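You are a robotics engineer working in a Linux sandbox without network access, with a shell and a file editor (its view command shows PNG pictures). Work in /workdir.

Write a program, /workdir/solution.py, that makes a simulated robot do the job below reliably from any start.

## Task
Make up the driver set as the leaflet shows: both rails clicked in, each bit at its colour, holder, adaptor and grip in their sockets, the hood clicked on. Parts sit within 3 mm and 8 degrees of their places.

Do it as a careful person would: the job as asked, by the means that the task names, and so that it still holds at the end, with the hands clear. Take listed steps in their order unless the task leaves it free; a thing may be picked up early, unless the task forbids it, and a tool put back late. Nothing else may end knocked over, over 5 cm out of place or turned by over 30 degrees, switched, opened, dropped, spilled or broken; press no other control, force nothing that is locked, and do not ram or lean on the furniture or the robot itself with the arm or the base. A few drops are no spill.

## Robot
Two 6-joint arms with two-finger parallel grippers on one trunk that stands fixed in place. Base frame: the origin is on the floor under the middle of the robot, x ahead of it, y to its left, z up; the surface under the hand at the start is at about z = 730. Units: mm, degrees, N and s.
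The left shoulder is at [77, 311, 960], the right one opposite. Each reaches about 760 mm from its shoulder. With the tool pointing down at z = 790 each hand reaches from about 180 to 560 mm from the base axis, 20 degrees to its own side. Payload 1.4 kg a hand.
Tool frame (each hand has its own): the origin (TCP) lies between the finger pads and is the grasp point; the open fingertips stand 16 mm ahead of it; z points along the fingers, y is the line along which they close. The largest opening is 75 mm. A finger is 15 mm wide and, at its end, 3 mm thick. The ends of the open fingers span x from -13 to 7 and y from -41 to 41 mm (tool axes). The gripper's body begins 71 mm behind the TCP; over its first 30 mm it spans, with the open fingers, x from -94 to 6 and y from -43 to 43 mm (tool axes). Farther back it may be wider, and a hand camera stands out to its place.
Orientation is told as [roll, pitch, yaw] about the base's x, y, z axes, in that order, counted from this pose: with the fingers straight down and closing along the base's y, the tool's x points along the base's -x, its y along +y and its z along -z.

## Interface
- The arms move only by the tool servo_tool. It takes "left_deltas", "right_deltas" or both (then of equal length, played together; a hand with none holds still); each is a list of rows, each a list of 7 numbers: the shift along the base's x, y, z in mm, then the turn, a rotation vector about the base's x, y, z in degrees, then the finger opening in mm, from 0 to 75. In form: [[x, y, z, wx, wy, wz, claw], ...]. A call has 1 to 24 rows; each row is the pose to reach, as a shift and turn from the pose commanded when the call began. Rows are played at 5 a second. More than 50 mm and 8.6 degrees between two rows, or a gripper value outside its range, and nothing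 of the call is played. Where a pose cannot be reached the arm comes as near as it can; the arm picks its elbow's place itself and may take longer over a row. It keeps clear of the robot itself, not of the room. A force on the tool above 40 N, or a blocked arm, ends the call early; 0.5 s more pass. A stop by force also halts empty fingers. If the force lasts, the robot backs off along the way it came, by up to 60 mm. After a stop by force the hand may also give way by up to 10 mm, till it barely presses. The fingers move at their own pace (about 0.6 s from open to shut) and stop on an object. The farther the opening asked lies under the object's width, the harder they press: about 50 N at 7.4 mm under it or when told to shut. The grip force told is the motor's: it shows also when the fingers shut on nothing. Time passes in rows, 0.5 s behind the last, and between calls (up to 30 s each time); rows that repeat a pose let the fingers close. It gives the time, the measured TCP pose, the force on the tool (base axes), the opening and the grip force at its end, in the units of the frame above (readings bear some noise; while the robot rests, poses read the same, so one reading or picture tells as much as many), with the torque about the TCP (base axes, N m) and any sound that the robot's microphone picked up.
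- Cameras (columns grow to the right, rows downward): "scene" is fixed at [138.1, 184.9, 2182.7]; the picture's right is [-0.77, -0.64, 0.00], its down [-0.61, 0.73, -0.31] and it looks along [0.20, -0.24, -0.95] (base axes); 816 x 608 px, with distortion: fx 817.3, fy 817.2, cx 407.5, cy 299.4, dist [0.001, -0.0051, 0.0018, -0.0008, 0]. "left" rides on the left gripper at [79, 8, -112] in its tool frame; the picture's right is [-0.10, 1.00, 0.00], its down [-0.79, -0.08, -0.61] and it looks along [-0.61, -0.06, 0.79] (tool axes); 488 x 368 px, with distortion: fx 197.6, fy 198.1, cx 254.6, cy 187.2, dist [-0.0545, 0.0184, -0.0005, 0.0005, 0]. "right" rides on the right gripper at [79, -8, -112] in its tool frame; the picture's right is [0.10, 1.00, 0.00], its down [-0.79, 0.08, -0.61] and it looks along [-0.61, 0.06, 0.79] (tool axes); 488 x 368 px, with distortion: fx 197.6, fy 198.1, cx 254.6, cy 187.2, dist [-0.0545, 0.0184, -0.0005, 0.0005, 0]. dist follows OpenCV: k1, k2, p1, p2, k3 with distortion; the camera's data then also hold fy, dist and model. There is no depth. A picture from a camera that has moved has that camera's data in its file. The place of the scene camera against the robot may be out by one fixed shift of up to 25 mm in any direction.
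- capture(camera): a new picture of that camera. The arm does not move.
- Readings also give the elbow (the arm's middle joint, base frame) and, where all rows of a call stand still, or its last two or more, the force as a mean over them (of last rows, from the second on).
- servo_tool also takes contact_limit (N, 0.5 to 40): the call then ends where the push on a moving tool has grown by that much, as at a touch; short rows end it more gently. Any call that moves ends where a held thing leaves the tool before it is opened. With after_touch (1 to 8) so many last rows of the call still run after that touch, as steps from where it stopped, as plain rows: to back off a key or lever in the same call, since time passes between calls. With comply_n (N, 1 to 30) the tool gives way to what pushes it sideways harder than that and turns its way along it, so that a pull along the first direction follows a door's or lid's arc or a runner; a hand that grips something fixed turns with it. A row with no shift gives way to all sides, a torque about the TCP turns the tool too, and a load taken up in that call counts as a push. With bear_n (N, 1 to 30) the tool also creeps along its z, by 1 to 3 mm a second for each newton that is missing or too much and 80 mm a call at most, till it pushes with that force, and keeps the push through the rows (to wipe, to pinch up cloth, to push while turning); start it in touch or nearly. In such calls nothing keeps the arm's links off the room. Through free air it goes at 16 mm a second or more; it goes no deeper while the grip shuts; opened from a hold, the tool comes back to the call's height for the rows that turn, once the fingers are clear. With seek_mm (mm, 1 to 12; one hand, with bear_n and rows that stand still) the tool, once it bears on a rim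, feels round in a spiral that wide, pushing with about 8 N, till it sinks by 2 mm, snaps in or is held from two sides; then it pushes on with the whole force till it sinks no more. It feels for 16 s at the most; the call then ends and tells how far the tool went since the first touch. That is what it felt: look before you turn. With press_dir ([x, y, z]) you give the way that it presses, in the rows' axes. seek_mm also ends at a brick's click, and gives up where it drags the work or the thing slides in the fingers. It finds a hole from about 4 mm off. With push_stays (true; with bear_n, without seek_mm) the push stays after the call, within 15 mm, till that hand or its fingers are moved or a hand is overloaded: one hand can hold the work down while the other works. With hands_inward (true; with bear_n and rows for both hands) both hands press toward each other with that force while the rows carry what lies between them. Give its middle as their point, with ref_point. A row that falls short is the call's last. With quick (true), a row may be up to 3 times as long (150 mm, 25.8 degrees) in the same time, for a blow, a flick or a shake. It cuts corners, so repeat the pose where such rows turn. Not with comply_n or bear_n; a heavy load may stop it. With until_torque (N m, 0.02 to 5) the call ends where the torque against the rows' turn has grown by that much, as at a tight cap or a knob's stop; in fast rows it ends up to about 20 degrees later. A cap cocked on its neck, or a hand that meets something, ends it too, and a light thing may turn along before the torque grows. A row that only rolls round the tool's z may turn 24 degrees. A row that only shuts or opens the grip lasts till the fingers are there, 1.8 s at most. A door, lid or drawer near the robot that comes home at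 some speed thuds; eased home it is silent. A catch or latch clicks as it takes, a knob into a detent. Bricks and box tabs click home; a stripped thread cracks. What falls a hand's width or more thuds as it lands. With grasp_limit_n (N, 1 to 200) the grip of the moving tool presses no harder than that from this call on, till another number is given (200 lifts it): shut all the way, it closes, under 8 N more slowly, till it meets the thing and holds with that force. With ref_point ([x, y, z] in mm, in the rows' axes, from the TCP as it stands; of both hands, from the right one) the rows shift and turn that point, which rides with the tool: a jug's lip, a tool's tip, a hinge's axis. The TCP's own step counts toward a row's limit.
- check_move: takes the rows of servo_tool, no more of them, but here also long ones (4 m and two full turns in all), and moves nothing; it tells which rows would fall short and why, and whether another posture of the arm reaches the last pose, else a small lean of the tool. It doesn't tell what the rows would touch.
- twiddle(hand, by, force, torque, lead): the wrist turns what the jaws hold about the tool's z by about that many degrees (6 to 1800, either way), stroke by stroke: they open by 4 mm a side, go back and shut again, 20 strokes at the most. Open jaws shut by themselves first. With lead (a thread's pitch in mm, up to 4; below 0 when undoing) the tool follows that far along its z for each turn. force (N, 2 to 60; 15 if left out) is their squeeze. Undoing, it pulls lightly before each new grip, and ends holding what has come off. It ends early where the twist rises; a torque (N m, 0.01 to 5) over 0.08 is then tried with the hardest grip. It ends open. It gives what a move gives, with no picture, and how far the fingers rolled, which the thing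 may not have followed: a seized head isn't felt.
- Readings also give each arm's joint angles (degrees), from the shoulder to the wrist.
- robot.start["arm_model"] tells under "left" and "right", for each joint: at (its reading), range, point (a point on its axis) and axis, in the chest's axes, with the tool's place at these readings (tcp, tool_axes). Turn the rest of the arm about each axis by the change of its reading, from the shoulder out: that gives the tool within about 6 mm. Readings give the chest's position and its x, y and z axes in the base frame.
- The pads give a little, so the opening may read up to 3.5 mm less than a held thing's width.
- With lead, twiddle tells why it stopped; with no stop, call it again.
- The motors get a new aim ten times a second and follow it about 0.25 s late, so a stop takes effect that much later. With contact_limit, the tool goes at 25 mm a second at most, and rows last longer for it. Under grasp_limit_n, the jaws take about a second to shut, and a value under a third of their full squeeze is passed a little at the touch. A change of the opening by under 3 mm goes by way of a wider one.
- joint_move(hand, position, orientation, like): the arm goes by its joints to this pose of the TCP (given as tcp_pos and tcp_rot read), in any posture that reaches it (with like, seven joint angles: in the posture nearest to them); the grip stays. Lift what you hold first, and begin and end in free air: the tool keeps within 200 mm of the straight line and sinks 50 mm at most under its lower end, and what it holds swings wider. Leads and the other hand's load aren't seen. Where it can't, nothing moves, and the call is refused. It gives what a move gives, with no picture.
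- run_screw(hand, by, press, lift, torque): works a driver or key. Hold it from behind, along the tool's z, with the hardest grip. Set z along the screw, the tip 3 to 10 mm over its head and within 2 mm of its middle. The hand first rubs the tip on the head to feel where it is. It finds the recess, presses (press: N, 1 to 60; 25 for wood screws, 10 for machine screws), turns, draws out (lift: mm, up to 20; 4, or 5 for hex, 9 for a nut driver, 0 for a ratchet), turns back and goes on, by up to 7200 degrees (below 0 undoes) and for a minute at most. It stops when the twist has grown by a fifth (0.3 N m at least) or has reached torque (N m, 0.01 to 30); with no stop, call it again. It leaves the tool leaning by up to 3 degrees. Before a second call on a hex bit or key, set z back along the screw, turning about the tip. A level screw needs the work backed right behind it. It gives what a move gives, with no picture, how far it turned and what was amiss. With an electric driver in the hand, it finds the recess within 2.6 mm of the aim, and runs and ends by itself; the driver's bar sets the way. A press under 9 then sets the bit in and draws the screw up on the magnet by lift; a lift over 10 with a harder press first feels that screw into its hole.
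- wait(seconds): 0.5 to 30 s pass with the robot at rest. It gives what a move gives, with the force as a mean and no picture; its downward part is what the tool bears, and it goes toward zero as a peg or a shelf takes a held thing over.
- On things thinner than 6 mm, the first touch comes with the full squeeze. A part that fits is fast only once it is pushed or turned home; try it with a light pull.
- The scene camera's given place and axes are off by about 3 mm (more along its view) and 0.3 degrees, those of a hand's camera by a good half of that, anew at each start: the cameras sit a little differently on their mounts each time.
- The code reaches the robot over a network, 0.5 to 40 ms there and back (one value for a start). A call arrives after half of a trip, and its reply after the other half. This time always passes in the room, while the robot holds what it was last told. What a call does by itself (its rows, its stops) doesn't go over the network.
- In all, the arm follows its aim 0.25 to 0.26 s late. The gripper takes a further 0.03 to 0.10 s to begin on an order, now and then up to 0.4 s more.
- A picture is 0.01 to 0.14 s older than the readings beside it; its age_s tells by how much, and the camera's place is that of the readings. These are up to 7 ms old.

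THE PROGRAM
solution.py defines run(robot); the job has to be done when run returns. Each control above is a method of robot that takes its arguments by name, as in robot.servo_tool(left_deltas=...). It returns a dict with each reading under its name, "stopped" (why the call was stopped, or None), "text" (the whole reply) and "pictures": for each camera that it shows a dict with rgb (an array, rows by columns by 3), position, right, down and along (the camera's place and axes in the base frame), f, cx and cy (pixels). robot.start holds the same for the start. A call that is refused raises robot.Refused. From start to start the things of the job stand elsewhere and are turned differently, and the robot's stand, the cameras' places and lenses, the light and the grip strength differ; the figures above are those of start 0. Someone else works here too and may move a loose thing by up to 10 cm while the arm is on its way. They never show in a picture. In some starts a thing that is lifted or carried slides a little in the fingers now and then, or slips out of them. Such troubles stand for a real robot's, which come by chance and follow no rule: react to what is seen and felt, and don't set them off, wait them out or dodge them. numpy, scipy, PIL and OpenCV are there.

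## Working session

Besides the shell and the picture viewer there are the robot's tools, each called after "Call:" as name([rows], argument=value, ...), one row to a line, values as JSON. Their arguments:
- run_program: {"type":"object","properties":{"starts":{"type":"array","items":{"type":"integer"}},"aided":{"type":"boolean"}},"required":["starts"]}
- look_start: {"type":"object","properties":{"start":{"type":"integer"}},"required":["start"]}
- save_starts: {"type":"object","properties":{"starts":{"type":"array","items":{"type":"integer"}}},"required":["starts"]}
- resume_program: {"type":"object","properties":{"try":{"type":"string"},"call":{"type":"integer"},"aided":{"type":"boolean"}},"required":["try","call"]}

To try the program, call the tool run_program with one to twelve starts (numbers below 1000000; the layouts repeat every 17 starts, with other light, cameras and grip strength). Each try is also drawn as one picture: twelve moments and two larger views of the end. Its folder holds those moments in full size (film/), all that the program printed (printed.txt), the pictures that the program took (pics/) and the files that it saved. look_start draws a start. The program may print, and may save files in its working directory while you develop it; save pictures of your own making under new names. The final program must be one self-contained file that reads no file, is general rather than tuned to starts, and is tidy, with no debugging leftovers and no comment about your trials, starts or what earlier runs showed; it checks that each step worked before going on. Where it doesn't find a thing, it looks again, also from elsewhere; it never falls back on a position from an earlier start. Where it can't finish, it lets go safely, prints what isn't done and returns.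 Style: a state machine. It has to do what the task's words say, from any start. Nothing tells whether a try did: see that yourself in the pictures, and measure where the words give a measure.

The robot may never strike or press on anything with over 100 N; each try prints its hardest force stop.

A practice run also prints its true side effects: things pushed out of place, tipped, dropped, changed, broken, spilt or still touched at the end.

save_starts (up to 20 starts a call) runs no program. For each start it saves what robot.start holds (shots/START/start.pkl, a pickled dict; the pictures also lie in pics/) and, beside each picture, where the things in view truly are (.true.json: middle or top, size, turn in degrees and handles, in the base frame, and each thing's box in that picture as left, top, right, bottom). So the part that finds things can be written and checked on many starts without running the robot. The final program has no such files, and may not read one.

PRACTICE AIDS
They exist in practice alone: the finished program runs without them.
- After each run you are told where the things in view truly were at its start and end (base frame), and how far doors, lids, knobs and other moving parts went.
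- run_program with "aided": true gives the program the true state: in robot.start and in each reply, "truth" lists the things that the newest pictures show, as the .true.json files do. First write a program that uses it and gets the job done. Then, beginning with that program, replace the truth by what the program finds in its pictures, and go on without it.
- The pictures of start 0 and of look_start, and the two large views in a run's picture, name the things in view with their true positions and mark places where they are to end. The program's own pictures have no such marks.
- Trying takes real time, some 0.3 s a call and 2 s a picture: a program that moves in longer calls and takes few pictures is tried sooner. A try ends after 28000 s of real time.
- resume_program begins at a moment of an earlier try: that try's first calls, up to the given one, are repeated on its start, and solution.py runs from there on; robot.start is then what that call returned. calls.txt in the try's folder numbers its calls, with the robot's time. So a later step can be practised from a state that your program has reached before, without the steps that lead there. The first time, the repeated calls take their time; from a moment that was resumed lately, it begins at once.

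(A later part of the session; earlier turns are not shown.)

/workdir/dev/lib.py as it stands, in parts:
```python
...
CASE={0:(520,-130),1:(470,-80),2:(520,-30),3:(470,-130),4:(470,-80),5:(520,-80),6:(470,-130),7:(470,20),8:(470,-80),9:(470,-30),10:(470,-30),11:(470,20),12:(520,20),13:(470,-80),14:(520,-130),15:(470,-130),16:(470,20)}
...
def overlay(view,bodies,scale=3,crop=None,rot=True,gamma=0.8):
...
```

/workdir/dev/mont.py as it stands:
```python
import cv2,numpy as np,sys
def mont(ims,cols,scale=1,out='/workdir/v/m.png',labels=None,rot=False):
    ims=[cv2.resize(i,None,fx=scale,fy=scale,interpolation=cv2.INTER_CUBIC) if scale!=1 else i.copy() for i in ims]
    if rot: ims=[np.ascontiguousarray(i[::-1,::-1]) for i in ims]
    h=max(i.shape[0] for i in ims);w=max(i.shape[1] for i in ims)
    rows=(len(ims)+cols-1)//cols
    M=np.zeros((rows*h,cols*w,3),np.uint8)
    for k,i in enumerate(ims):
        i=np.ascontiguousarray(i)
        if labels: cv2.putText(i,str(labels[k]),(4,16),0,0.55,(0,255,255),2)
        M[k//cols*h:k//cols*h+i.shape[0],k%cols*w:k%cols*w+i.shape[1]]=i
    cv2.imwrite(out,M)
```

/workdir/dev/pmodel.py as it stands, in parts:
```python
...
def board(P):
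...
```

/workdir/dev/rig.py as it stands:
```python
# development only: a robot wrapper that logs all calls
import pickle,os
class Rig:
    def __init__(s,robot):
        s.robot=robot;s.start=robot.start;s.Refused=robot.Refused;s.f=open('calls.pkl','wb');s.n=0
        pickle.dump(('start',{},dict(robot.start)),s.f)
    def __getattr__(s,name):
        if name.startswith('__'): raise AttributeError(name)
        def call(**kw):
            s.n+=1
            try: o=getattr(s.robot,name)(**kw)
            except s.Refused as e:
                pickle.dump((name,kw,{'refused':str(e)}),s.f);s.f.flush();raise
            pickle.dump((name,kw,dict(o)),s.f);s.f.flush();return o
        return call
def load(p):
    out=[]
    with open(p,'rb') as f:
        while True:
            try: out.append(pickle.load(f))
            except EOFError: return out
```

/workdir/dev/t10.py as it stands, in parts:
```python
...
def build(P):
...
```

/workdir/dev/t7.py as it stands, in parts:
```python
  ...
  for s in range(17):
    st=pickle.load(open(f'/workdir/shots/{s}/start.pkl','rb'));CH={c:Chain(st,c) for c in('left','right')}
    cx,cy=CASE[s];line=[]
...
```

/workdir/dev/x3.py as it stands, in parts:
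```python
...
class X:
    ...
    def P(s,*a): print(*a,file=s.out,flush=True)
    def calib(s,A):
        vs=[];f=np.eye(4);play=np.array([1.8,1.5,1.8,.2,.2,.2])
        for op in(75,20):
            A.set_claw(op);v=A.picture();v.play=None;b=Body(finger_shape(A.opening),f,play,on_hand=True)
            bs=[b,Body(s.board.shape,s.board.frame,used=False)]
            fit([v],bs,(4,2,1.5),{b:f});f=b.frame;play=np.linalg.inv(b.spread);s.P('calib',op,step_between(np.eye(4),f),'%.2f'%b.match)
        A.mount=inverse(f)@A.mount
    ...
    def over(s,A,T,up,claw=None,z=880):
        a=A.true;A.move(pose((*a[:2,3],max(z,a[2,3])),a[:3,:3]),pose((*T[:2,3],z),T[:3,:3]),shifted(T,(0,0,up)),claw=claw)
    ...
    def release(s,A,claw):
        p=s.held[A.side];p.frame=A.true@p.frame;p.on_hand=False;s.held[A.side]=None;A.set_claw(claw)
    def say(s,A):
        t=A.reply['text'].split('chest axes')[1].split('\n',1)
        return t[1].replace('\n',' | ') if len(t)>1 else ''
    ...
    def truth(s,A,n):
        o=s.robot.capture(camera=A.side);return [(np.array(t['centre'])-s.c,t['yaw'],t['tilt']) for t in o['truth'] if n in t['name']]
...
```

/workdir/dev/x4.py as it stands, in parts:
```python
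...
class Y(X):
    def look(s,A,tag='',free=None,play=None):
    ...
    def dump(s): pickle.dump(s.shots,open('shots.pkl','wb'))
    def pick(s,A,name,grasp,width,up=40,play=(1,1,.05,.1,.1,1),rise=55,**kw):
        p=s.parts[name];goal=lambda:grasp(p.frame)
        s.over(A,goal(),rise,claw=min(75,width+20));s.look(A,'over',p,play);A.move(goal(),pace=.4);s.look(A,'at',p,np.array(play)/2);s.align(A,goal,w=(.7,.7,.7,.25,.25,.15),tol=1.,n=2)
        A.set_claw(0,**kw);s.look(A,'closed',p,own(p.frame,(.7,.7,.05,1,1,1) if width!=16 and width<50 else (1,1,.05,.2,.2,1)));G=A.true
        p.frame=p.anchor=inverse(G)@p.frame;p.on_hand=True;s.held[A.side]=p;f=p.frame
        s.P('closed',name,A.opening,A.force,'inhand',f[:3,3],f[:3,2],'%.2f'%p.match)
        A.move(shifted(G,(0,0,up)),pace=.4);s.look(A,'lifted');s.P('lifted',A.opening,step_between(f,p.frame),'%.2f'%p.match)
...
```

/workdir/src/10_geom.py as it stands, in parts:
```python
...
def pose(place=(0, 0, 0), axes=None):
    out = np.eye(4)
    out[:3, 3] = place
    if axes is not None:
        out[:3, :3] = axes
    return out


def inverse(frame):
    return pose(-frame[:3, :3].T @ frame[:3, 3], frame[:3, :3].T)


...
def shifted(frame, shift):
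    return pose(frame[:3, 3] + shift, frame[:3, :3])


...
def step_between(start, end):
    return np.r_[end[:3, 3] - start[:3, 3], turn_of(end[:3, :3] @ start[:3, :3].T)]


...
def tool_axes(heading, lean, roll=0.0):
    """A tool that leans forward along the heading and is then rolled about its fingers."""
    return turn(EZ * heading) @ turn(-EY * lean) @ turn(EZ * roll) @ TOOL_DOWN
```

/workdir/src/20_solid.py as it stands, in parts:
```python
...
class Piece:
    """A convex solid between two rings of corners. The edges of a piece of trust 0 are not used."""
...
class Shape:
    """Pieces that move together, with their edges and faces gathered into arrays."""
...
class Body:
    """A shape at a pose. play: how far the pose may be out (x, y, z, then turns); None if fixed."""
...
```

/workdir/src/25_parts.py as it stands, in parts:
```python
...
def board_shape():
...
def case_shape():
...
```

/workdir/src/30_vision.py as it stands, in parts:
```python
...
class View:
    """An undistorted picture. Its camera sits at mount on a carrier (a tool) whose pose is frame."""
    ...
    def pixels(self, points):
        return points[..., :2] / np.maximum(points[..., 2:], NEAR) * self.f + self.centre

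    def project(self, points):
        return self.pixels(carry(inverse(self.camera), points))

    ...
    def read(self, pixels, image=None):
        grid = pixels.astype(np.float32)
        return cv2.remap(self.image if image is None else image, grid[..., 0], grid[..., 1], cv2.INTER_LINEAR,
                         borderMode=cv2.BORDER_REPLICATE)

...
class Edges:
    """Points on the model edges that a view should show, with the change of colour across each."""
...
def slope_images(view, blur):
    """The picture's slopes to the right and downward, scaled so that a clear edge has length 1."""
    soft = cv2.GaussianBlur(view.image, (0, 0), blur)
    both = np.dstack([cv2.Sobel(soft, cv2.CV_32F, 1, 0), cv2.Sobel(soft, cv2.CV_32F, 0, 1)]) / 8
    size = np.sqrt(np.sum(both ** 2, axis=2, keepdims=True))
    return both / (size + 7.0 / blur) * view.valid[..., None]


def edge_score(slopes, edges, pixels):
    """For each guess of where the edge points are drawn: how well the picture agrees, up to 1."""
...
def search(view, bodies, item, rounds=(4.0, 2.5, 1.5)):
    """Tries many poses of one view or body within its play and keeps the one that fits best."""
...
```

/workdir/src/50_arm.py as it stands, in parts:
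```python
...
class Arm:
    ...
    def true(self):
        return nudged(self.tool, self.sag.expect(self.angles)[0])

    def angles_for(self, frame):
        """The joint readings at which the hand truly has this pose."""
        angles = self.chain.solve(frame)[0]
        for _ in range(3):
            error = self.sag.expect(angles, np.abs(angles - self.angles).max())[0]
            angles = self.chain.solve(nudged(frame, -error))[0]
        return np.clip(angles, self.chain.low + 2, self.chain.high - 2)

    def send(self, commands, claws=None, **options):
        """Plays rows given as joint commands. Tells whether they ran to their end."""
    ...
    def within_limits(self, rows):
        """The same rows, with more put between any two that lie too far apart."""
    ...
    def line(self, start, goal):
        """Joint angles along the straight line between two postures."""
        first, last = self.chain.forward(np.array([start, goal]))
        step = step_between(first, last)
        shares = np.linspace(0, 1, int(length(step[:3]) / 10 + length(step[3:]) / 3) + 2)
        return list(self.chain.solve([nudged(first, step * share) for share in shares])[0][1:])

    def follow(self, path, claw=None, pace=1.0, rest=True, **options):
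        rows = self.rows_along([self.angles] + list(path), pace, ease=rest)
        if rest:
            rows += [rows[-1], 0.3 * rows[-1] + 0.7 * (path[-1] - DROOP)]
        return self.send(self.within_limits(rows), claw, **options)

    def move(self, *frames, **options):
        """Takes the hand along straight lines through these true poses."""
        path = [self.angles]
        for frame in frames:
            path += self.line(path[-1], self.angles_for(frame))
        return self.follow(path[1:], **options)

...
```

```bash
cd /workdir; for s in 13 4; do echo == $s; cut -c1-180 runs/011_start$s/out.txt | grep -v -e calib -e '^N ' -e lifted; done
```

```text
== 13
  aligned 1 [-0.26 -0.71  0.95  0.09  0.24  0.43] 0.84
closed adaptor 11.5 [-0.9 -0.5  0.5] inhand [11.77  0.24 35.06] [-0.33 -0.01 -0.94] 0.82
  aligned 3 [-0.07  0.27 -0.99  0.62  0.41  2.15] 0.72
   12 down [ 0.29 -0.04 10.85  0.61  0.35  2.16] F [1.4 2.9 8.3] 11.5 m 0.39 0.75 slid [-0.01  0.04 -0.01  0.01  0.01 -0.01] 
   13 twist [ 0.2   0.16 10.89  1.19  0.3  10.17] F [3.7 1.9 2.7] 11.5 m 0.42 0.78 slid [ 0.01  0.04  0.02  0.03 -0.07 -0.01] 
   14 twist [-0.09  0.24  9.29  1.84  0.37 18.23] F [2.4 1.4 0.2] 11.5 m 0.49 0.85 slid [-0.07  0.02 -0.04  0.04  0.08 -0.02] 
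   15 twist [-0.3   0.29  6.55  2.26 -0.03 26.46] F [0.5 1.3 1.9] 11.5 m 0.48 0.81 slid [ 0.02  0.02  0.02  0.06 -0.08 -0.02] 
   16 deep [-0.16  0.48  0.02  2.59  0.09 26.8 ] F [-2.  -0.8  6.6] 11.5 m 0.49 0.79 slid [ 0.02  0.03  0.03  0.07 -0.08 -0.03] 
after [-0.62  0.9   1.33  1.78 -1.6  26.73] 0.57 case [-0.98  0.45 -0.03  0.05  0.01 -0.04] [(array([-18.,   0.,  28.]), 27.0, 0)]
  aligned 2 [26.56 -2.87 21.73 -0.23 -5.09  0.67] 1.00
closed hood 0.0 [0.  0.1 6. ] inhand [15.37 24.91 74.23] [-0.19 -0.06 -0.98] 0.04
  aligned 3 [ 2.31 -5.36 -0.32 -2.19 -0.61 -0.11] 0.72
   31 down [-1.72  1.16  0.7  -0.05  0.71  0.61] F [ 5.5  3.1 -0.6] 0.0 m 0.11 0.82 slid [-0.17 -0.07 -0.01 -0.07  0.44  0.02] 
   32 F3 [-2.29 -3.18 -6.81 -0.    1.7  -0.15] F [ 4.   3.2 -0.2] 0.0 m 0.39 0.79 slid [ 0.02 -0.27  0.12 -1.15 -0.    0.17] 
   33 F6 [-10.66 -10.85 -24.14  -1.01   0.86  -0.63] F [ 2.8  2.  -0.9] 0.0 m 0.07 0.75 slid [-0.    0.03 -0.01  0.12 -0.02 -0.06] 
   34 F10 [-22.27 -12.25 -53.1   -1.48   4.51  -0.57] F [-6.2 -4.4  4.1] 0.0 m 0.06 0.70 slid [ 0.06 -0.02  0.04 -0.09 -0.23  0.06] 
   35 F16 [-20.91 -12.82 -53.76  -2.4    3.2   -0.15] F [ 0.6  1.1 19.6] 0.0 m 0.05 0.70 slid [-0.03  0.   -0.01  0.01  0.16 -0.  ] 
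after [-22.52 -12.82 -49.85  -1.43   1.73   1.46] 0.28 case [-1.59  0.26 -0.04  0.07  0.01  0.22] [(array([ 101., -297.,   30.]), 74.0, 0)]
== 4
  aligned 0 [-1.1   0.22  0.5   0.03  0.49  0.1 ] 0.77
closed adaptor 11.5 [1.6 0.8 0.3] inhand [10.97 -0.22 34.81] [-0.34  0.   -0.94] 0.38
  aligned 2 [-0.53 -0.26 -0.01  0.27  0.4  -1.13] 0.74
   10 down [ 0.53 -0.17 11.27  0.22  0.32 -1.16] F [1.1 1.3 6.8] 11.5 m 0.39 0.73 slid [-0.16  0.04 -0.11  0.08  0.3  -0.03] 
   11 twist [ 0.48 -0.15 11.11  0.47  0.11  6.67] F [4.2 3.1 4.2] 11.5 m 0.35 0.74 slid [-0.05 -0.01 -0.03  0.    0.03  0.  ] 
   12 twist [ 0.43 -0.04 10.14  0.73 -0.16 14.78] F [2.3 1.9 0.8] 11.5 m 0.42 0.77 slid [-0.06 -0.01 -0.05  0.02  0.06 -0.  ] 
   13 twist [ 0.09  0.11  7.02  1.11 -0.28 22.85] F [-2.4 -0.4  1.6] 11.5 m 0.38 0.80 slid [-0.05 -0.03 -0.03 -0.01  0.05  0.01] 
   14 deep [ 0.22  0.19 -0.08  1.32 -0.74 22.9 ] F [0.1 0.4 7.7] 11.5 m 0.45 0.77 slid [ 0.17 -0.02  0.09 -0.02 -0.3   0.01] 
after [ 0.78  0.18  0.5   0.29 -1.74 22.87] 0.62 case [-0.91  0.22 -0.02  0.02  0.01 -0.09] [(array([-18.,   0.,  28.]), -157.0, 0)]
  aligned 2 [-0.25 -0.72  1.57  0.21 -0.14 -2.02] 0.00
closed hood 58.0 [ 0.4 -1.   0.7] inhand [-6.95  0.49 48.98] [-0.18 -0.   -0.98] 0.88
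  aligned 1 [ 0.17 -0.15  0.82 -1.12  0.28  0.02] 0.63
   27 down [-0.29  0.17  1.88 -1.56 -0.3   0.3 ] F [ 6.8  4.1 -0.6] 58.0 m 0.48 0.66 slid [-0.13 -0.03 -0.4   0.06  0.62 -0.21] 
   28 F3 [-0.23 -0.27  2.34 -1.19 -0.56  0.33] F [6.5 4.5 3.2] 58.0 m 0.52 0.69 slid [-0.08 -0.06 -0.47  0.06  0.99 -0.11] 
   29 F6 [-0.23 -0.12  1.7  -0.12 -0.32  0.13] F [1.  2.2 9.7] 58.0 m 0.44 0.67 slid [ 0.18  0.22 -0.36 -0.14  0.29  0.2 ] 
   30 F10 [ 0.01 -0.17  1.72 -0.52 -0.16  0.37] F [-3.6  0.  13.4] 58.0 m 0.52 0.67 slid [ 0.22  0.14 -0.54 -0.19  0.6  -0.09] 
   31 F16 [ 0.14  0.81  0.04  0.06 -0.25 -0.37] F [ 0.3  2.  23.1] 58.0 m 0.49 0.58 slid [ 0.65  0.33 -0.51 -0.33  0.45  0.34] heard: snap
after [2.07 0.28 2.74 0.67 1.05 1.12] 0.37 case [-0.87  0.05 -0.03  0.03  0.02  0.14] [(array([-6.,  0., 36.]), 90.0, 0)]
```

```bash
cd /workdir
python3 - <<'E'
import sys;sys.path.insert(0,'dev')
from lib import *
from rig import load
C=load('runs/011_start13/calls.pkl')
for i,(n,kw,o) in enumerate(C):
    t=[x['centre'] for x in o.get('truth',[]) if 'hood' in x['name']]
    if 36<i<48: print(i,n,o.get('t'),o.get('right_tcp_pos'),t)
ims=[]
for s in range(17):
    st=pickle.load(open(f'shots/{s}/start.pkl','rb'));v=View(st['pictures']['scene']);cx,cy=CASE[s]
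    X,Y=np.meshgrid(np.arange(1000,200,-2.5),np.arange(600,-650,-2.5),indexing='ij')
    im=v.read(v.project(np.dstack([X,Y+cy,X*0+735])))
    ims.append((255*(im/255)**.8).astype(np.uint8)[:,:,::-1])
mont(ims,4,.8,'v/a.png',list(range(17)))
E
```

```text
37 capture None None [[546.0, -373.0, 770.0]]
38 servo_tool 43.7 [453.2, -72.5, 788.9] [[546.0, -373.0, 770.0]]
39 servo_tool 44.7 [453.3, -72.5, 789.1] [[546.0, -373.0, 770.0]]
40 servo_tool 46.6 [453.0, -73.1, 832.7] [[546.0, -373.0, 770.0]]
41 capture None None [[546.0, -373.0, 770.0]]
42 capture None None [[546.0, -373.0, 770.0]]
43 servo_tool 49.8 [532.9, -278.7, 891.9] [[546.0, -373.0, 770.0]]
44 capture None None [[546.0, -373.0, 770.0]]
45 servo_tool 52.5 [544.9, -311.6, 830.8] [[546.0, -373.0, 770.0]]
46 capture None None [[546.0, -373.0, 770.0]]
47 servo_tool 54.7 [568.6, -315.2, 811.1] [[562.0, -375.0, 780.0]]
```

View /workdir/v/a.png

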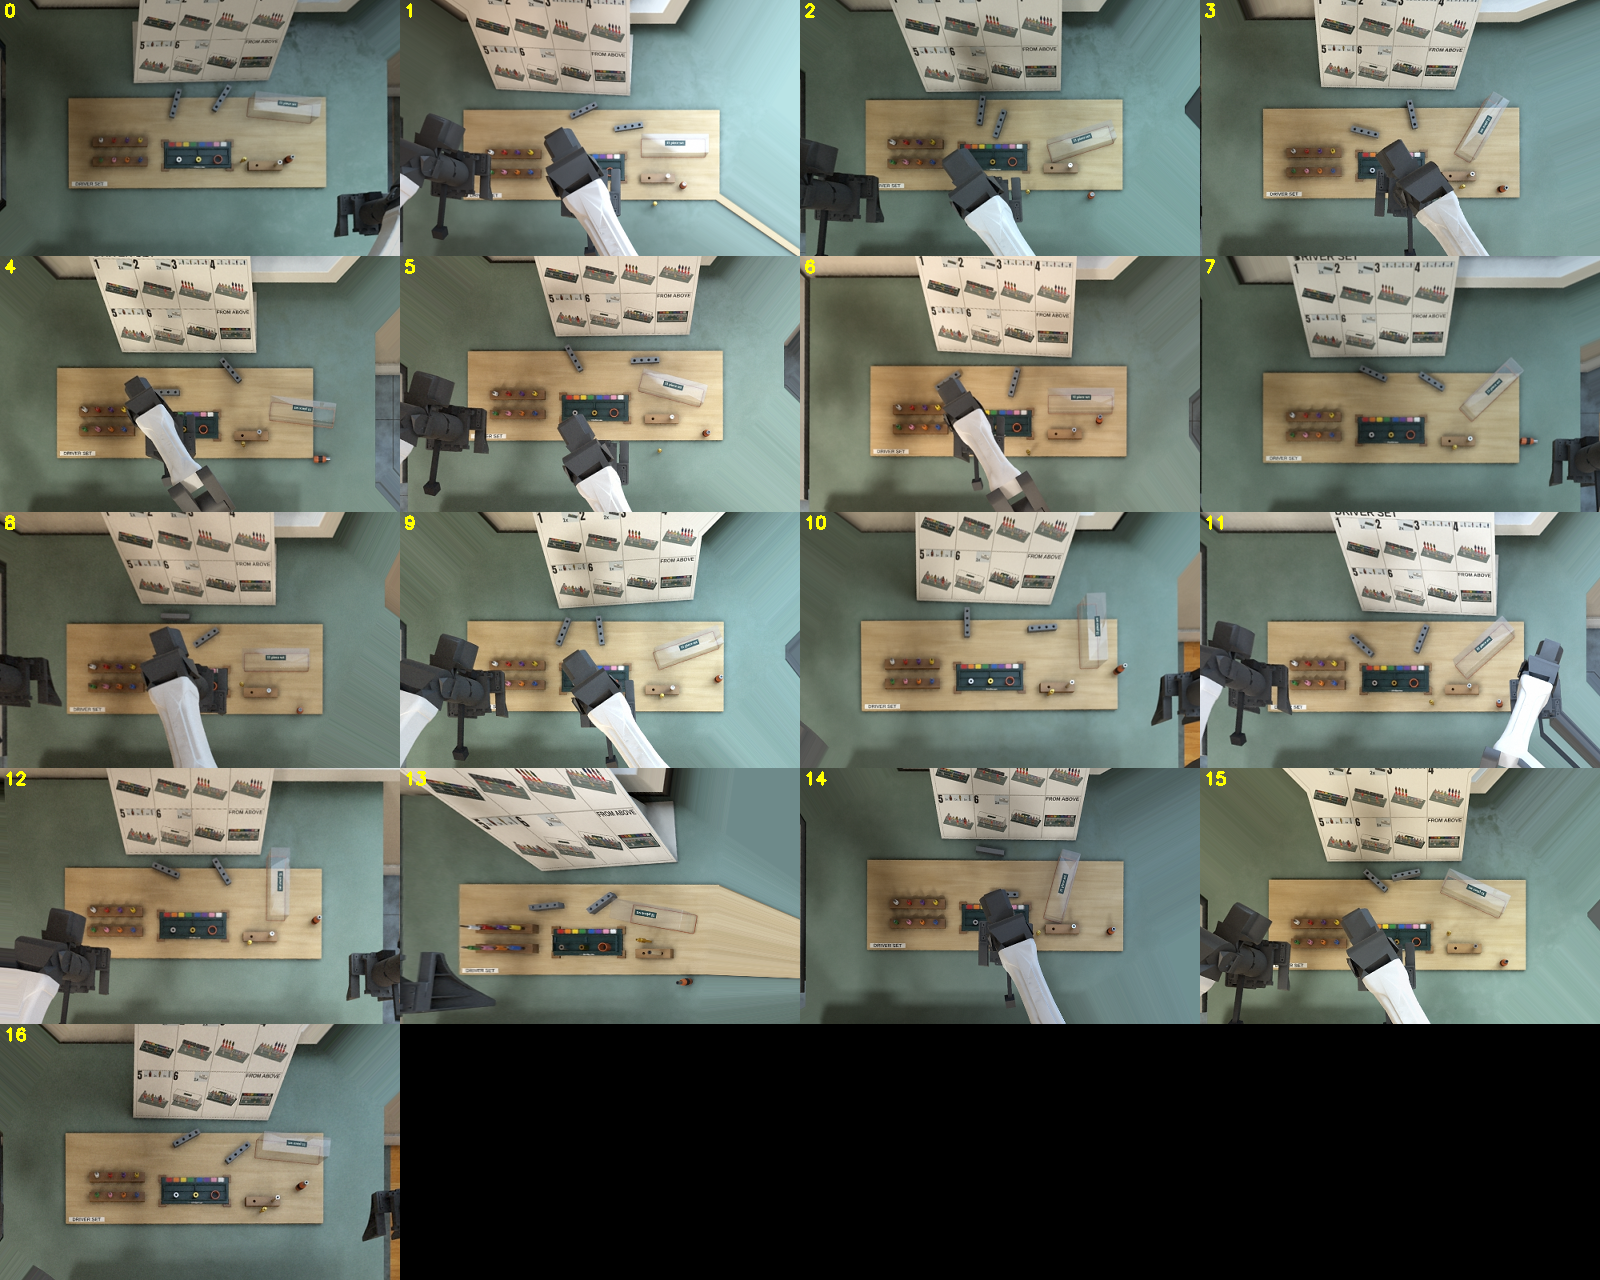

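```bash
cd /workdir; cat > solution.py <<'E'
import sys;sys.path.insert(0,'/workdir/dev')
from x4 import *
def run(robot):
    x=Y(robot);L,R,c,P=x.L,x.R,x.c,x.P;k=int(os.getcwd().split('start')[1])
    L.move(pose(c+(0,130,150),tool_axes(-25,15)));x.calib(L);x.look(L)
    def touch(at,R_,z0,tag):
        L.claw=12.;x.over(L,pose(c+at,R_),z0+25,z=860);x.look(L);L.move(pose(c+at+(0,0,z0+6),R_),pace=.3);x.look(L)
        zs=[]
        for i in range(3):
            T=shifted(L.true,(0,0,-12 if i==0 else -5));L.follow(L.line(L.angles,L.angles_for(T)),pace=.08,rest=False);L.send([L.command]*2);x.look(L,tag);zs.append((round(L.true[2,3]-740-at[2],1),round(L.force[2],1)))
        L.send(L.within_limits([L.angles]*2));x.look(L,tag)
        P(tag,np.array(zs).tolist(),'relaxed %.1f'%(L.true[2,3]-740-at[2]),'up in tool',L.true[2,:3].round(3).tolist(),L.opening,'%.2f'%x.board.match,'sd',np.sqrt(np.diag(x.v.spread))[:3])
    if k in(1,18):
        for h,l in((-60,0),(-60,15),(-60,30),(-60,45)): touch(np.array((-70,135,0)),tool_axes(h,l),16,'lean%d'%l)
        for l in(-15,-30,-38): touch(np.array((-125,200,-10)),tool_axes(-45,l),16,'lean%d'%l)
        for t in(25,45): touch(np.array((110,300,0)),tool_axes(0,t,-90),17,'tilt%d'%t)
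        touch(np.array((120,370,0)),tool_axes(0,68),45,'camera')
    else:
        for n,at in(('red',(110,230)),('yellow',(-70,140)),('white',(100,330)),('green',(0,30)),('blue',(-130,250)),('orange',(0,130)),('purple',(0,-20)),('pink',(40,70))):
            x.pick(L,n,lambda f:pose(f[:3,3]+(0,0,39),tool_axes(-10,20)),12,play=(.4,.4,.05,1,1,.1),up=65)
            L.move(pose(c+(*at,105),tool_axes(-15,20)));x.look(L);x.release(L,30);del x.parts[n];x.robot.wait(seconds=2);L.move(pose(c+(at[0]+20,at[1],120),tool_axes(-15,10)));x.look(L,'drop');P('DROP',n,at,x.truth(L,n),x.say(L))
        for at,h in(((40,250),0),((-40,250),0),((20,50),-30),((60,150),-60)): L.move(pose(c+(*at,120),tool_axes(h,10)));x.look(L,'tour')
    L.move(shifted(L.true,(0,0,60)));x.dump()
E
```

```text
(no output)
```

Call:
run_program(starts=[1,18,7,27], aided=true)

```text
start 1: the program ran to its end; ended at 140 s after 157 calls; force stops 0; side effects: none; picture: runs/012_start1/film.png
truly, at the start (base frame, mm): red collar bit middle [510.0, 180.0, 765.0], turned -90.0 degrees; orange collar bit middle [450.0, 140.0, 765.0], turned -90.0 degrees; yellow collar bit middle [510.0, 100.0, 765.0], turned -90.0 degrees; green collar bit middle [450.0, 220.0, 765.0], turned -90.0 degrees; blue collar bit middle [450.0, 100.0, 765.0], turned -90.0 degrees; purple collar bit middle [510.0, 140.0, 765.0], turned -90.0 degrees; pink collar bit middle [450.0, 180.0, 765.0], turned -90.0 degrees; white collar bit middle [510.0, 220.0, 765.0], turned -90.0 degrees; silver bit holder middle [435.0, -315.0, 767.0], turned -90.0 degrees; gold socket adaptor middle [356.0, -278.0, 752.0], turned -84.0 degrees; stubby grip middle [412.0, -364.0, 765.0], turned 132.0 degrees; bit rail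 middle [645.0, -58.0, 747.0], turned 115.0 degrees; bit rail middle [594.0, -197.0, 747.0], turned 99.0 degrees; clear hood middle [530.0, -335.0, 770.0], turned -90.0 degrees; driver case middle [470.0, -80.0, 749.0], turned -90.0 degrees; driver set board middle [510.0, -80.0, 742.0], turned -90.0 degrees
truly, at the end (base frame, mm): red collar bit middle [511.0, 180.0, 765.0], turned -90.0 degrees; orange collar bit middle [450.0, 140.0, 765.0], turned -90.0 degrees; yellow collar bit middle [510.0, 100.0, 765.0], turned -90.0 degrees; green collar bit middle [450.0, 220.0, 765.0], turned -90.0 degrees; blue collar bit middle [450.0, 100.0, 765.0], turned -90.0 degrees; purple collar bit middle [512.0, 137.0, 765.0], turned -82.0 degrees; pink collar bit middle [450.0, 180.0, 765.0], turned -90.0 degrees; white collar bit middle [510.0, 220.0, 765.0], turned -83.0 degrees; silver bit holder middle [435.0, -315.0, 767.0], turned -90.0 degrees; gold socket adaptor middle [356.0, -278.0, 752.0], turned -84.0 degrees; stubby grip middle [412.0, -364.0, 765.0], turned 132.0 degrees; bit rail middle [645.0, -58.0, 747.0], turned 115.0 degrees; bit rail middle [594.0, -197.0, 747.0], turned 99.0 degrees; clear hood middle [530.0, -335.0, 770.0], turned -90.0 degrees; driver case middle [470.0, -80.0, 749.0], turned -90.0 degrees; driver set board middle [510.0, -80.0, 742.0], turned -90.0 degrees

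start 18: the program ran to its end; ended at 145 s after 157 calls; force stops 0; side effects: none; picture: runs/012_start18/film.png
truly, at the start (base frame, mm): red collar bit middle [510.0, 180.0, 765.0], turned -90.0 degrees; orange collar bit middle [450.0, 140.0, 765.0], turned -90.0 degrees; yellow collar bit middle [510.0, 100.0, 765.0], turned -90.0 degrees; green collar bit middle [450.0, 220.0, 765.0], turned -90.0 degrees; blue collar bit middle [450.0, 100.0, 765.0], turned -90.0 degrees; purple collar bit middle [510.0, 140.0, 765.0], turned -90.0 degrees; pink collar bit middle [450.0, 180.0, 765.0], turned -90.0 degrees; white collar bit middle [510.0, 220.0, 765.0], turned -90.0 degrees; silver bit holder middle [435.0, -315.0, 767.0], turned -90.0 degrees; gold socket adaptor middle [356.0, -278.0, 752.0], turned -84.0 degrees; stubby grip middle [412.0, -364.0, 765.0], turned 132.0 degrees; bit rail middle [645.0, -58.0, 747.0], turned 115.0 degrees; bit rail middle [594.0, -197.0, 747.0], turned 99.0 degrees; clear hood middle [530.0, -335.0, 770.0], turned -90.0 degrees; driver case middle [470.0, -80.0, 749.0], turned -90.0 degrees; blue plug middle [458.0, 622.0, 736.0], turned -90.0 degrees
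truly, at the end (base frame, mm): red collar bit middle [511.0, 180.0, 765.0], turned -90.0 degrees; orange collar bit middle [450.0, 140.0, 765.0], turned -90.0 degrees; yellow collar bit middle [510.0, 100.0, 765.0], turned -90.0 degrees; green collar bit middle [450.0, 220.0, 765.0], turned -90.0 degrees; blue collar bit middle [450.0, 100.0, 765.0], turned -90.0 degrees; purple collar bit middle [512.0, 137.0, 765.0], turned -82.0 degrees; pink collar bit middle [450.0, 180.0, 765.0], turned -90.0 degrees; white collar bit middle [511.0, 220.0, 765.0], turned -90.0 degrees; silver bit holder middle [435.0, -315.0, 767.0], turned -90.0 degrees; gold socket adaptor middle [356.0, -278.0, 752.0], turned -84.0 degrees; stubby grip middle [412.0, -364.0, 765.0], turned 132.0 degrees; bit rail middle [645.0, -58.0, 747.0], turned 115.0 degrees; bit rail middle [594.0, -197.0, 747.0], turned 99.0 degrees; clear hood middle [530.0, -335.0, 770.0], turned -90.0 degrees; driver case middle [470.0, -80.0, 749.0], turned -90.0 degrees; driver set board middle [510.0, -80.0, 742.0], turned -90.0 degrees

start 7: the program ran to its end; ended at 171 s after 161 calls; force stops 0; side effects: none; picture: runs/012_start7/film.png
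truly, at the start (base frame, mm): red collar bit middle [510.0, 280.0, 765.0], turned -90.0 degrees; orange collar bit middle [450.0, 240.0, 765.0], turned -90.0 degrees; yellow collar bit middle [510.0, 200.0, 765.0], turned -90.0 degrees; green collar bit middle [450.0, 320.0, 765.0], turned -90.0 degrees; blue collar bit middle [450.0, 200.0, 765.0], turned -90.0 degrees; purple collar bit middle [510.0, 240.0, 765.0], turned -90.0 degrees; pink collar bit middle [450.0, 280.0, 765.0], turned -90.0 degrees; white collar bit middle [510.0, 320.0, 765.0], turned -90.0 degrees; silver bit holder middle [435.0, -215.0, 767.0], turned -90.0 degrees; gold socket adaptor middle [413.0, -173.0, 762.0], turned -117.0 degrees; stubby grip middle [437.0, -410.0, 740.0], turned -2.0 degrees; bit rail middle [644.0, 75.0, 747.0], turned 66.0 degrees; bit rail middle [620.0, -106.0, 747.0], turned 58.0 degrees; clear hood middle [587.0, -283.0, 770.0], turned -46.0 degrees; blue plug middle [458.0, 722.0, 736.0], turned -90.0 degrees
truly, at the end (base frame, mm): red collar bit middle [575.0, 251.0, 765.0], turned -95.0 degrees; orange collar bit middle [469.0, 153.0, 765.0], turned -95.0 degrees; yellow collar bit middle [400.0, 160.0, 765.0], turned -95.0 degrees; green collar bit middle [572.0, 89.0, 746.0], turned 153.0 degrees; purple collar bit middle [462.0, -15.0, 754.0], turned 72.0 degrees; pink collar bit middle [546.0, 90.0, 749.0], turned -115.0 degrees; white collar bit middle [568.0, 346.0, 765.0], turned -96.0 degrees; silver bit holder middle [435.0, -215.0, 767.0], turned -90.0 degrees; gold socket adaptor middle [413.0, -173.0, 762.0], turned -117.0 degrees; stubby grip middle [437.0, -410.0, 740.0], turned -2.0 degrees; bit rail middle [644.0, 75.0, 747.0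], turned 66.0 degrees; bit rail middle [620.0, -106.0, 747.0], turned 58.0 degrees; clear hood middle [587.0, -283.0, 770.0], turned -46.0 degrees; driver set board middle [510.0, 20.0, 742.0], turned -90.0 degrees; driver case middle [470.0, 20.0, 749.0], turned -90.0 degrees; driver set leaflet middle [800.0, 63.0, 863.0], turned -89.0 degrees

start 27: the program ran to its end; ended at 187 s after 171 calls; force stops 0; side effects: none; picture: runs/012_start27/film.png
truly, at the start (base frame, mm): red collar bit middle [510.0, 230.0, 765.0], turned -90.0 degrees; orange collar bit middle [450.0, 190.0, 765.0], turned -90.0 degrees; yellow collar bit middle [510.0, 150.0, 765.0], turned -90.0 degrees; green collar bit middle [450.0, 270.0, 765.0], turned -90.0 degrees; blue collar bit middle [450.0, 150.0, 765.0], turned -90.0 degrees; purple collar bit middle [510.0, 190.0, 765.0], turned -90.0 degrees; pink collar bit middle [450.0, 230.0, 765.0], turned -90.0 degrees; white collar bit middle [510.0, 270.0, 765.0], turned -90.0 degrees; silver bit holder middle [435.0, -265.0, 767.0], turned -90.0 degrees; gold socket adaptor middle [414.0, -212.0, 762.0], turned 146.0 degrees; stubby grip middle [485.0, -425.0, 765.0], turned 3.0 degrees; bit rail middle [638.0, 40.0, 747.0], turned 0.0 degrees; bit rail middle [619.0, -193.0, 747.0], turned 94.0 degrees; clear hood middle [596.0, -338.0, 770.0], turned 2.0 degrees; driver case middle [470.0, -30.0, 749.0], turned -90.0 degrees; driver set board middle [510.0, -30.0, 742.0], turned -90.0 degrees
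truly, at the end (base frame, mm): red collar bit middle [580.0, 200.0, 765.0], turned -96.0 degrees; orange collar bit middle [334.0, 235.0, 736.0], turned 154.0 degrees; yellow collar bit middle [397.0, 113.0, 765.0], turned -94.0 degrees; green collar bit middle [377.0, -2.0, 746.0], turned -58.0 degrees; blue collar bit middle [450.0, 150.0, 765.0], turned -90.0 degrees; purple collar bit middle [510.0, 190.0, 765.0], turned -93.0 degrees; pink collar bit middle [487.0, 129.0, 755.0], turned -106.0 degrees; white collar bit middle [570.0, 296.0, 765.0], turned -96.0 degrees; silver bit holder middle [435.0, -265.0, 767.0], turned -90.0 degrees; gold socket adaptor middle [414.0, -212.0, 762.0], turned 146.0 degrees; stubby grip middle [485.0, -425.0, 765.0], turned 3.0 degrees; bit rail middle [638.0, 40.0, 747.0], turned 0.0 degrees; bit rail middle [619.0, -193.0, 747.0], turned 94.0 degrees; clear hood middle [596.0, -338.0, 770.0], turned 2.0 degrees; driver case middle [470.0, -30.0, 749.0], turned -90.0 degrees; driver set board middle [510.0, -30.0, 742.0], turned -90.0 degrees
```

```bash
cd /workdir; for s in 1 18 7 27; do echo == $s; cut -c1-200 runs/012_start$s/out.txt | grep -v -e calib -e '^N ' -e lifted -e aligned -e closed; done
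```

```text
== 1
lean0 [[16.1, 6.5], [16.1, 6.7], [16.1, 6.5]] relaxed 16.3 up in tool [0.001, -0.001, -1.0] 11.8 0.99 sd [0.06 0.06 0.14]
lean15 [[17.5, 8.0], [17.5, 8.0], [17.5, 8.0]] relaxed 17.6 up in tool [-0.253, -0.003, -0.967] 11.8 0.94 sd [0.06 0.06 0.1 ]
lean30 [[17.3, 10.4], [17.3, 9.4], [17.4, 10.1]] relaxed 17.5 up in tool [-0.495, 0.0, -0.869] 11.8 0.85 sd [0.07 0.05 0.08]
lean45 [[16.2, 4.3], [16.2, 4.3], [16.2, 3.7]] relaxed 16.2 up in tool [-0.754, 0.036, -0.655] 11.8 0.83 sd [0.05 0.06 0.04]
lean-15 [[17.5, 7.0], [17.7, 5.7], [17.6, 6.6]] relaxed 17.9 up in tool [0.264, -0.001, -0.965] 11.8 0.86 sd [0.15 0.11 0.32]
lean-30 [[17.3, 4.2], [17.4, 4.4], [17.4, 4.6]] relaxed 17.4 up in tool [0.506, 0.003, -0.863] 11.8 0.89 sd [0.15 0.08 0.3 ]
lean-38 [[23.6, 9.9], [23.6, 9.2], [23.6, 9.2]] relaxed 23.7 up in tool [0.529, 0.023, -0.848] 11.8 0.95 sd [0.11 0.08 0.25]
tilt25 [[18.7, 4.5], [18.7, 2.5], [18.8, 3.7]] relaxed 18.9 up in tool [-0.002, 0.445, -0.896] 11.8 0.86 sd [0.06 0.12 0.11]
tilt45 [[26.3, 8.3], [26.5, 7.0], [26.3, 8.3]] relaxed 26.4 up in tool [-0.01, 0.73, -0.684] 11.8 0.85 sd [0.12 0.25 0.14]
camera [[46.1, 12.9], [46.1, 9.7], [46.0, 10.3]] relaxed 46.0 up in tool [-0.919, 0.006, -0.395] 11.8 0.87 sd [0.18 0.22 0.09]
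== 18
lean0 [[16.4, 6.6], [16.5, 6.5], [16.4, 7.1]] relaxed 16.6 up in tool [0.002, -0.002, -1.0] 11.8 0.97 sd [0.06 0.05 0.13]
lean15 [[17.5, 7.5], [17.5, 8.3], [17.5, 8.5]] relaxed 17.7 up in tool [-0.251, -0.002, -0.968] 11.8 0.93 sd [0.07 0.06 0.1 ]
lean30 [[17.4, 9.6], [17.4, 9.9], [17.4, 8.6]] relaxed 17.5 up in tool [-0.503, -0.001, -0.864] 11.8 0.85 sd [0.07 0.05 0.08]
lean45 [[16.2, 4.8], [16.2, 4.6], [16.1, 5.0]] relaxed 16.2 up in tool [-0.748, 0.03, -0.663] 11.8 0.83 sd [0.06 0.07 0.05]
lean-15 [[17.9, 7.9], [18.1, 6.5], [18.2, 7.2]] relaxed 18.4 up in tool [0.258, -0.0, -0.966] 11.8 0.86 sd [0.16 0.11 0.31]
lean-30 [[17.8, 5.2], [17.9, 4.1], [17.9, 4.5]] relaxed 18.0 up in tool [0.502, 0.002, -0.865] 11.8 0.87 sd [0.14 0.08 0.3 ]
lean-38 [[23.8, 7.2], [23.8, 9.2], [23.9, 9.1]] relaxed 23.9 up in tool [0.528, 0.022, -0.849] 11.8 0.94 sd [0.11 0.08 0.25]
tilt25 [[18.9, 6.0], [18.9, 4.3], [18.9, 3.9]] relaxed 19.0 up in tool [-0.0, 0.449, -0.893] 11.8 0.84 sd [0.06 0.12 0.1 ]
tilt45 [[27.4, 6.4], [27.4, 5.8], [27.5, 6.7]] relaxed 27.8 up in tool [-0.015, 0.746, -0.666] 11.8 0.85 sd [0.12 0.25 0.14]
LOST
camera [[47.7, 14.0], [47.7, 9.5], [47.9, 8.7]] relaxed 48.8 up in tool [-0.924, -0.0, -0.382] 11.8 0.37 sd [0.21 0.26 0.12]
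== 7
LOST
DROP red (110, 230) [(array([105., 231.,  25.]), -95.0, 0)] 
LOST
DROP yellow (-70, 140) [(array([-70., 140.,  25.]), -95.0, 0)] 
DROP white (100, 330) [(array([ 98., 326.,  25.]), -96.0, 0)] 
LOST
LOST
DROP green (0, 30) [(array([97., 72.,  6.]), 154.0, 90)] 
DROP blue (-130, 250) [(array([-115.,  265.,   -4.]), -179.0, 90)] 
DROP orange (0, 130) [(array([ -1., 133.,  25.]), -95.0, 0)] 
DROP purple (0, -20) [(array([ -8., -35.,  14.]), 72.0, 87)] 
LOST
LOST
LOST
DROP pink (40, 70) [(array([76., 70.,  9.]), -115.0, 77)] 
== 27
DROP red (110, 230) [(array([110., 230.,  25.]), -96.0, 0)] 
DROP yellow (-70, 140) [(array([-73., 143.,  25.]), -94.0, 0)] 
DROP white (100, 330) [(array([100., 326.,  25.]), -96.0, 0)] 
DROP green (0, 30) [(array([-93.,  28.,   6.]), -58.0, 90)] 
DROP blue (-130, 250) [(array([-20., 180.,  25.]), -90.0, 0)] 
DROP orange (0, 130) [(array([-136.,  265.,   -4.]), 154.0, 90)] 
DROP purple (0, -20) [(array([ 40., 220.,  25.]), -93.0, 0)] 
DROP pink (40, 70) [(array([ 17., 159.,  15.]), -106.0, 59)] 
```

```bash
cd /workdir
cat > dev/t13.py <<'E'
from lib import *
def leaflet_shape(w=420,l=297,t=26):
    c,s=np.cos(np.radians(t)),np.sin(np.radians(t))
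    ring=np.array([(0,0),(l*s,l*c),(l*s+1,l*c),(l*s+1,0)])
    return Shape([Piece(*[np.c_[ring[:,0],[y]*4,ring[:,1]] for y in(-w/2,w/2)],(150,150,150),(215,210,195))])
def sweep(view,bodies,body,frames,blur):
    e=Edges(view,bodies,spacing=6.);sl=slope_images(view,blur)
    out=[]
    for ch in np.array_split(frames,len(frames)//2000+1):
        m=(inverse(view.camera)@ch).astype(np.float32)
        pts=np.einsum('fab,nb->fna',m[:,:3,:3],e.local.astype(np.float32))+m[:,None,:3,3]
        out.append(edge_score(sl,e,view.pixels(pts)))
    out=np.concatenate(out);body.frame=frames[out.argmax()];return out.max()
def grid(xs,ys,z,yaws):
    x,y,a=[g.ravel() for g in np.meshgrid(xs,ys,yaws)]
    f=np.tile(np.eye(4),(len(x),1,1));f[:,:3,:3]=Rotation.from_rotvec(np.radians(a)[:,None]*EZ).as_matrix();f[:,:3,3]=np.c_[x,y,x*0+z];return f
ims=[]
for s in range(17):
    st=pickle.load(open(f'/workdir/shots/{s}/start.pkl','rb'));v=View(st['pictures']['scene']);t0=time.time()
    b=Body(Shape(board_shape().pieces+case_shape().pieces[:9]),pose((500,-50,740)))
    sc=sweep(v,[b],b,grid(np.arange(380,620,6.),np.arange(-260,200,6.),740,[-4,-2,0,2,4]),3.)
    f0=b.frame;b.play=np.array([5,5,5,.1,.1,1]);search(v,[b],b);b.play=np.array([15,15,15,.3,.3,1]);fit([v],[b],(4,2,1.5))
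    t1=time.time();v.frame=pose((*CASE[s],740))@inverse(b.frame)@v.frame;e=step_between(pose((*CASE[s],740)),b.frame);b.frame=pose((*CASE[s],740));b.play=None;b.used=False
    lf=Body(leaflet_shape(),pose((CASE[s][0]+220,CASE[s][1],730)))
    sl=sweep(v,[b,lf],lf,grid(CASE[s][0]+np.arange(180,300,4.),CASE[s][1]+np.arange(-150,150,4.),730,np.arange(-10,11,2)),2.)
    lf.play=np.array([5,5,.1,.1,3,2]);fit([v],[b,lf],(4,2,1.5))
    print(s,'%.2f'%sc,e,'%.2f %.1fs'%(b.match,t1-t0),'leaf %.2f %.2f'%(sl,lf.match),step_between(b.frame,lf.frame))
    if s in(0,9,13,16): ims.append(overlay(v,[b,lf],1,None,False))
mont(ims,2,1,'/workdir/v/a.png')
E
cd dev; python3 t13.py
```

```text
0 0.56 [ -6.55 -13.9    0.64  -0.26  -0.07   0.18] 0.00 2.5s leaf 0.65 0.76 [243.04 -14.78  -9.96  -0.24   2.37   0.49]
1 0.33 [ 7.23  2.88 -4.84 -0.01 -0.01 -0.01] 0.00 2.7s leaf 0.51 0.46 [256.39  88.62 -10.    -0.02  -0.21  -2.67]
2 0.47 [-12.54  -6.02  -1.57  -0.02  -0.11   0.1 ] 0.00 2.6s leaf 0.64 0.63 [219.48   2.09 -10.    -0.07   3.     0.53]
3 0.38 [12.73  3.38 -4.4  -0.11  0.02  0.23] 0.00 2.3s leaf 0.55 0.52 [254.61   8.96 -10.    -0.01   2.9   -1.42]
4 0.38 [ 1.11 22.63 -6.25  0.25  0.1   0.05] 0.00 2.0s leaf 0.71 0.64 [242.27  -8.04 -10.01   0.09   2.69  -0.24]
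5 0.48 [ 5.39 -8.88 -8.81  0.08  0.09  0.13] 0.00 2.5s leaf 0.58 0.72 [233.13 -85.9  -10.01  -0.03   1.53   0.65]
6 0.41 [  6.05 -19.16  -3.92  -0.08   0.03  -0.08] 0.00 2.3s leaf 0.79 0.66 [231.66 -18.67 -10.    -0.08   2.49  -2.78]
7 0.54 [-14.7    3.73  -4.98   0.07   0.19  -0.02] 0.00 2.4s leaf 0.59 0.61 [245.1   40.27 -10.    -0.06   2.69   0.69]
8 0.30 [ 0.55 -7.08 -5.95  0.   -0.2  -0.  ] 0.00 2.4s leaf 0.54 0.54 [254.79 -42.87 -10.    -0.09   2.86  -0.6 ]
9 0.35 [ 8.65 -9.76 -3.61  0.04  0.09 -0.1 ] 0.00 2.9s leaf 0.53 0.69 [246.75 -92.56 -10.     0.13   3.09   4.13]
10 0.56 [12.84  9.27 -5.03 -0.01 -0.24  0.4 ] 0.00 2.5s leaf 0.78 0.76 [251.08  15.45 -10.    -0.02   2.35  -2.32]
11 0.55 [  8.35 -11.16  -4.86   0.08  -0.03   0.05] 0.00 2.3s leaf 0.80 0.67 [ 218.78 -103.81  -10.     -0.04    2.61   -2.05]
12 0.46 [-13.68  -2.26  -2.03  -0.02   0.05  -0.2 ] 0.00 2.8s leaf 0.65 0.93 [228.31   0.48  -9.98   0.03   2.49   0.13]
13 0.56 [-14.37   3.77  -1.     0.37  -0.01   0.04] 0.00 2.1s leaf 0.48 0.47 [250.52 -51.79 -10.     0.17   1.57   4.22]
14 0.36 [11.51 -8.97 -4.64  0.1  -0.13 -0.28] 0.00 3.0s leaf 0.58 0.76 [250.98 -41.15 -10.01  -0.03   1.51  -0.41]
15 0.40 [  0.37 -15.78  -0.87   0.09   0.18  -0.02] 0.00 2.9s leaf 0.68 0.70 [250.43   7.99 -10.    -0.04   3.1    0.26]
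16 0.56 [ 6.32 -5.76  2.18  0.16 -0.31  0.12] 0.00 2.3s leaf 0.70 0.68 [237.66 -20.12 -10.    -0.01   2.75  -1.11]
```

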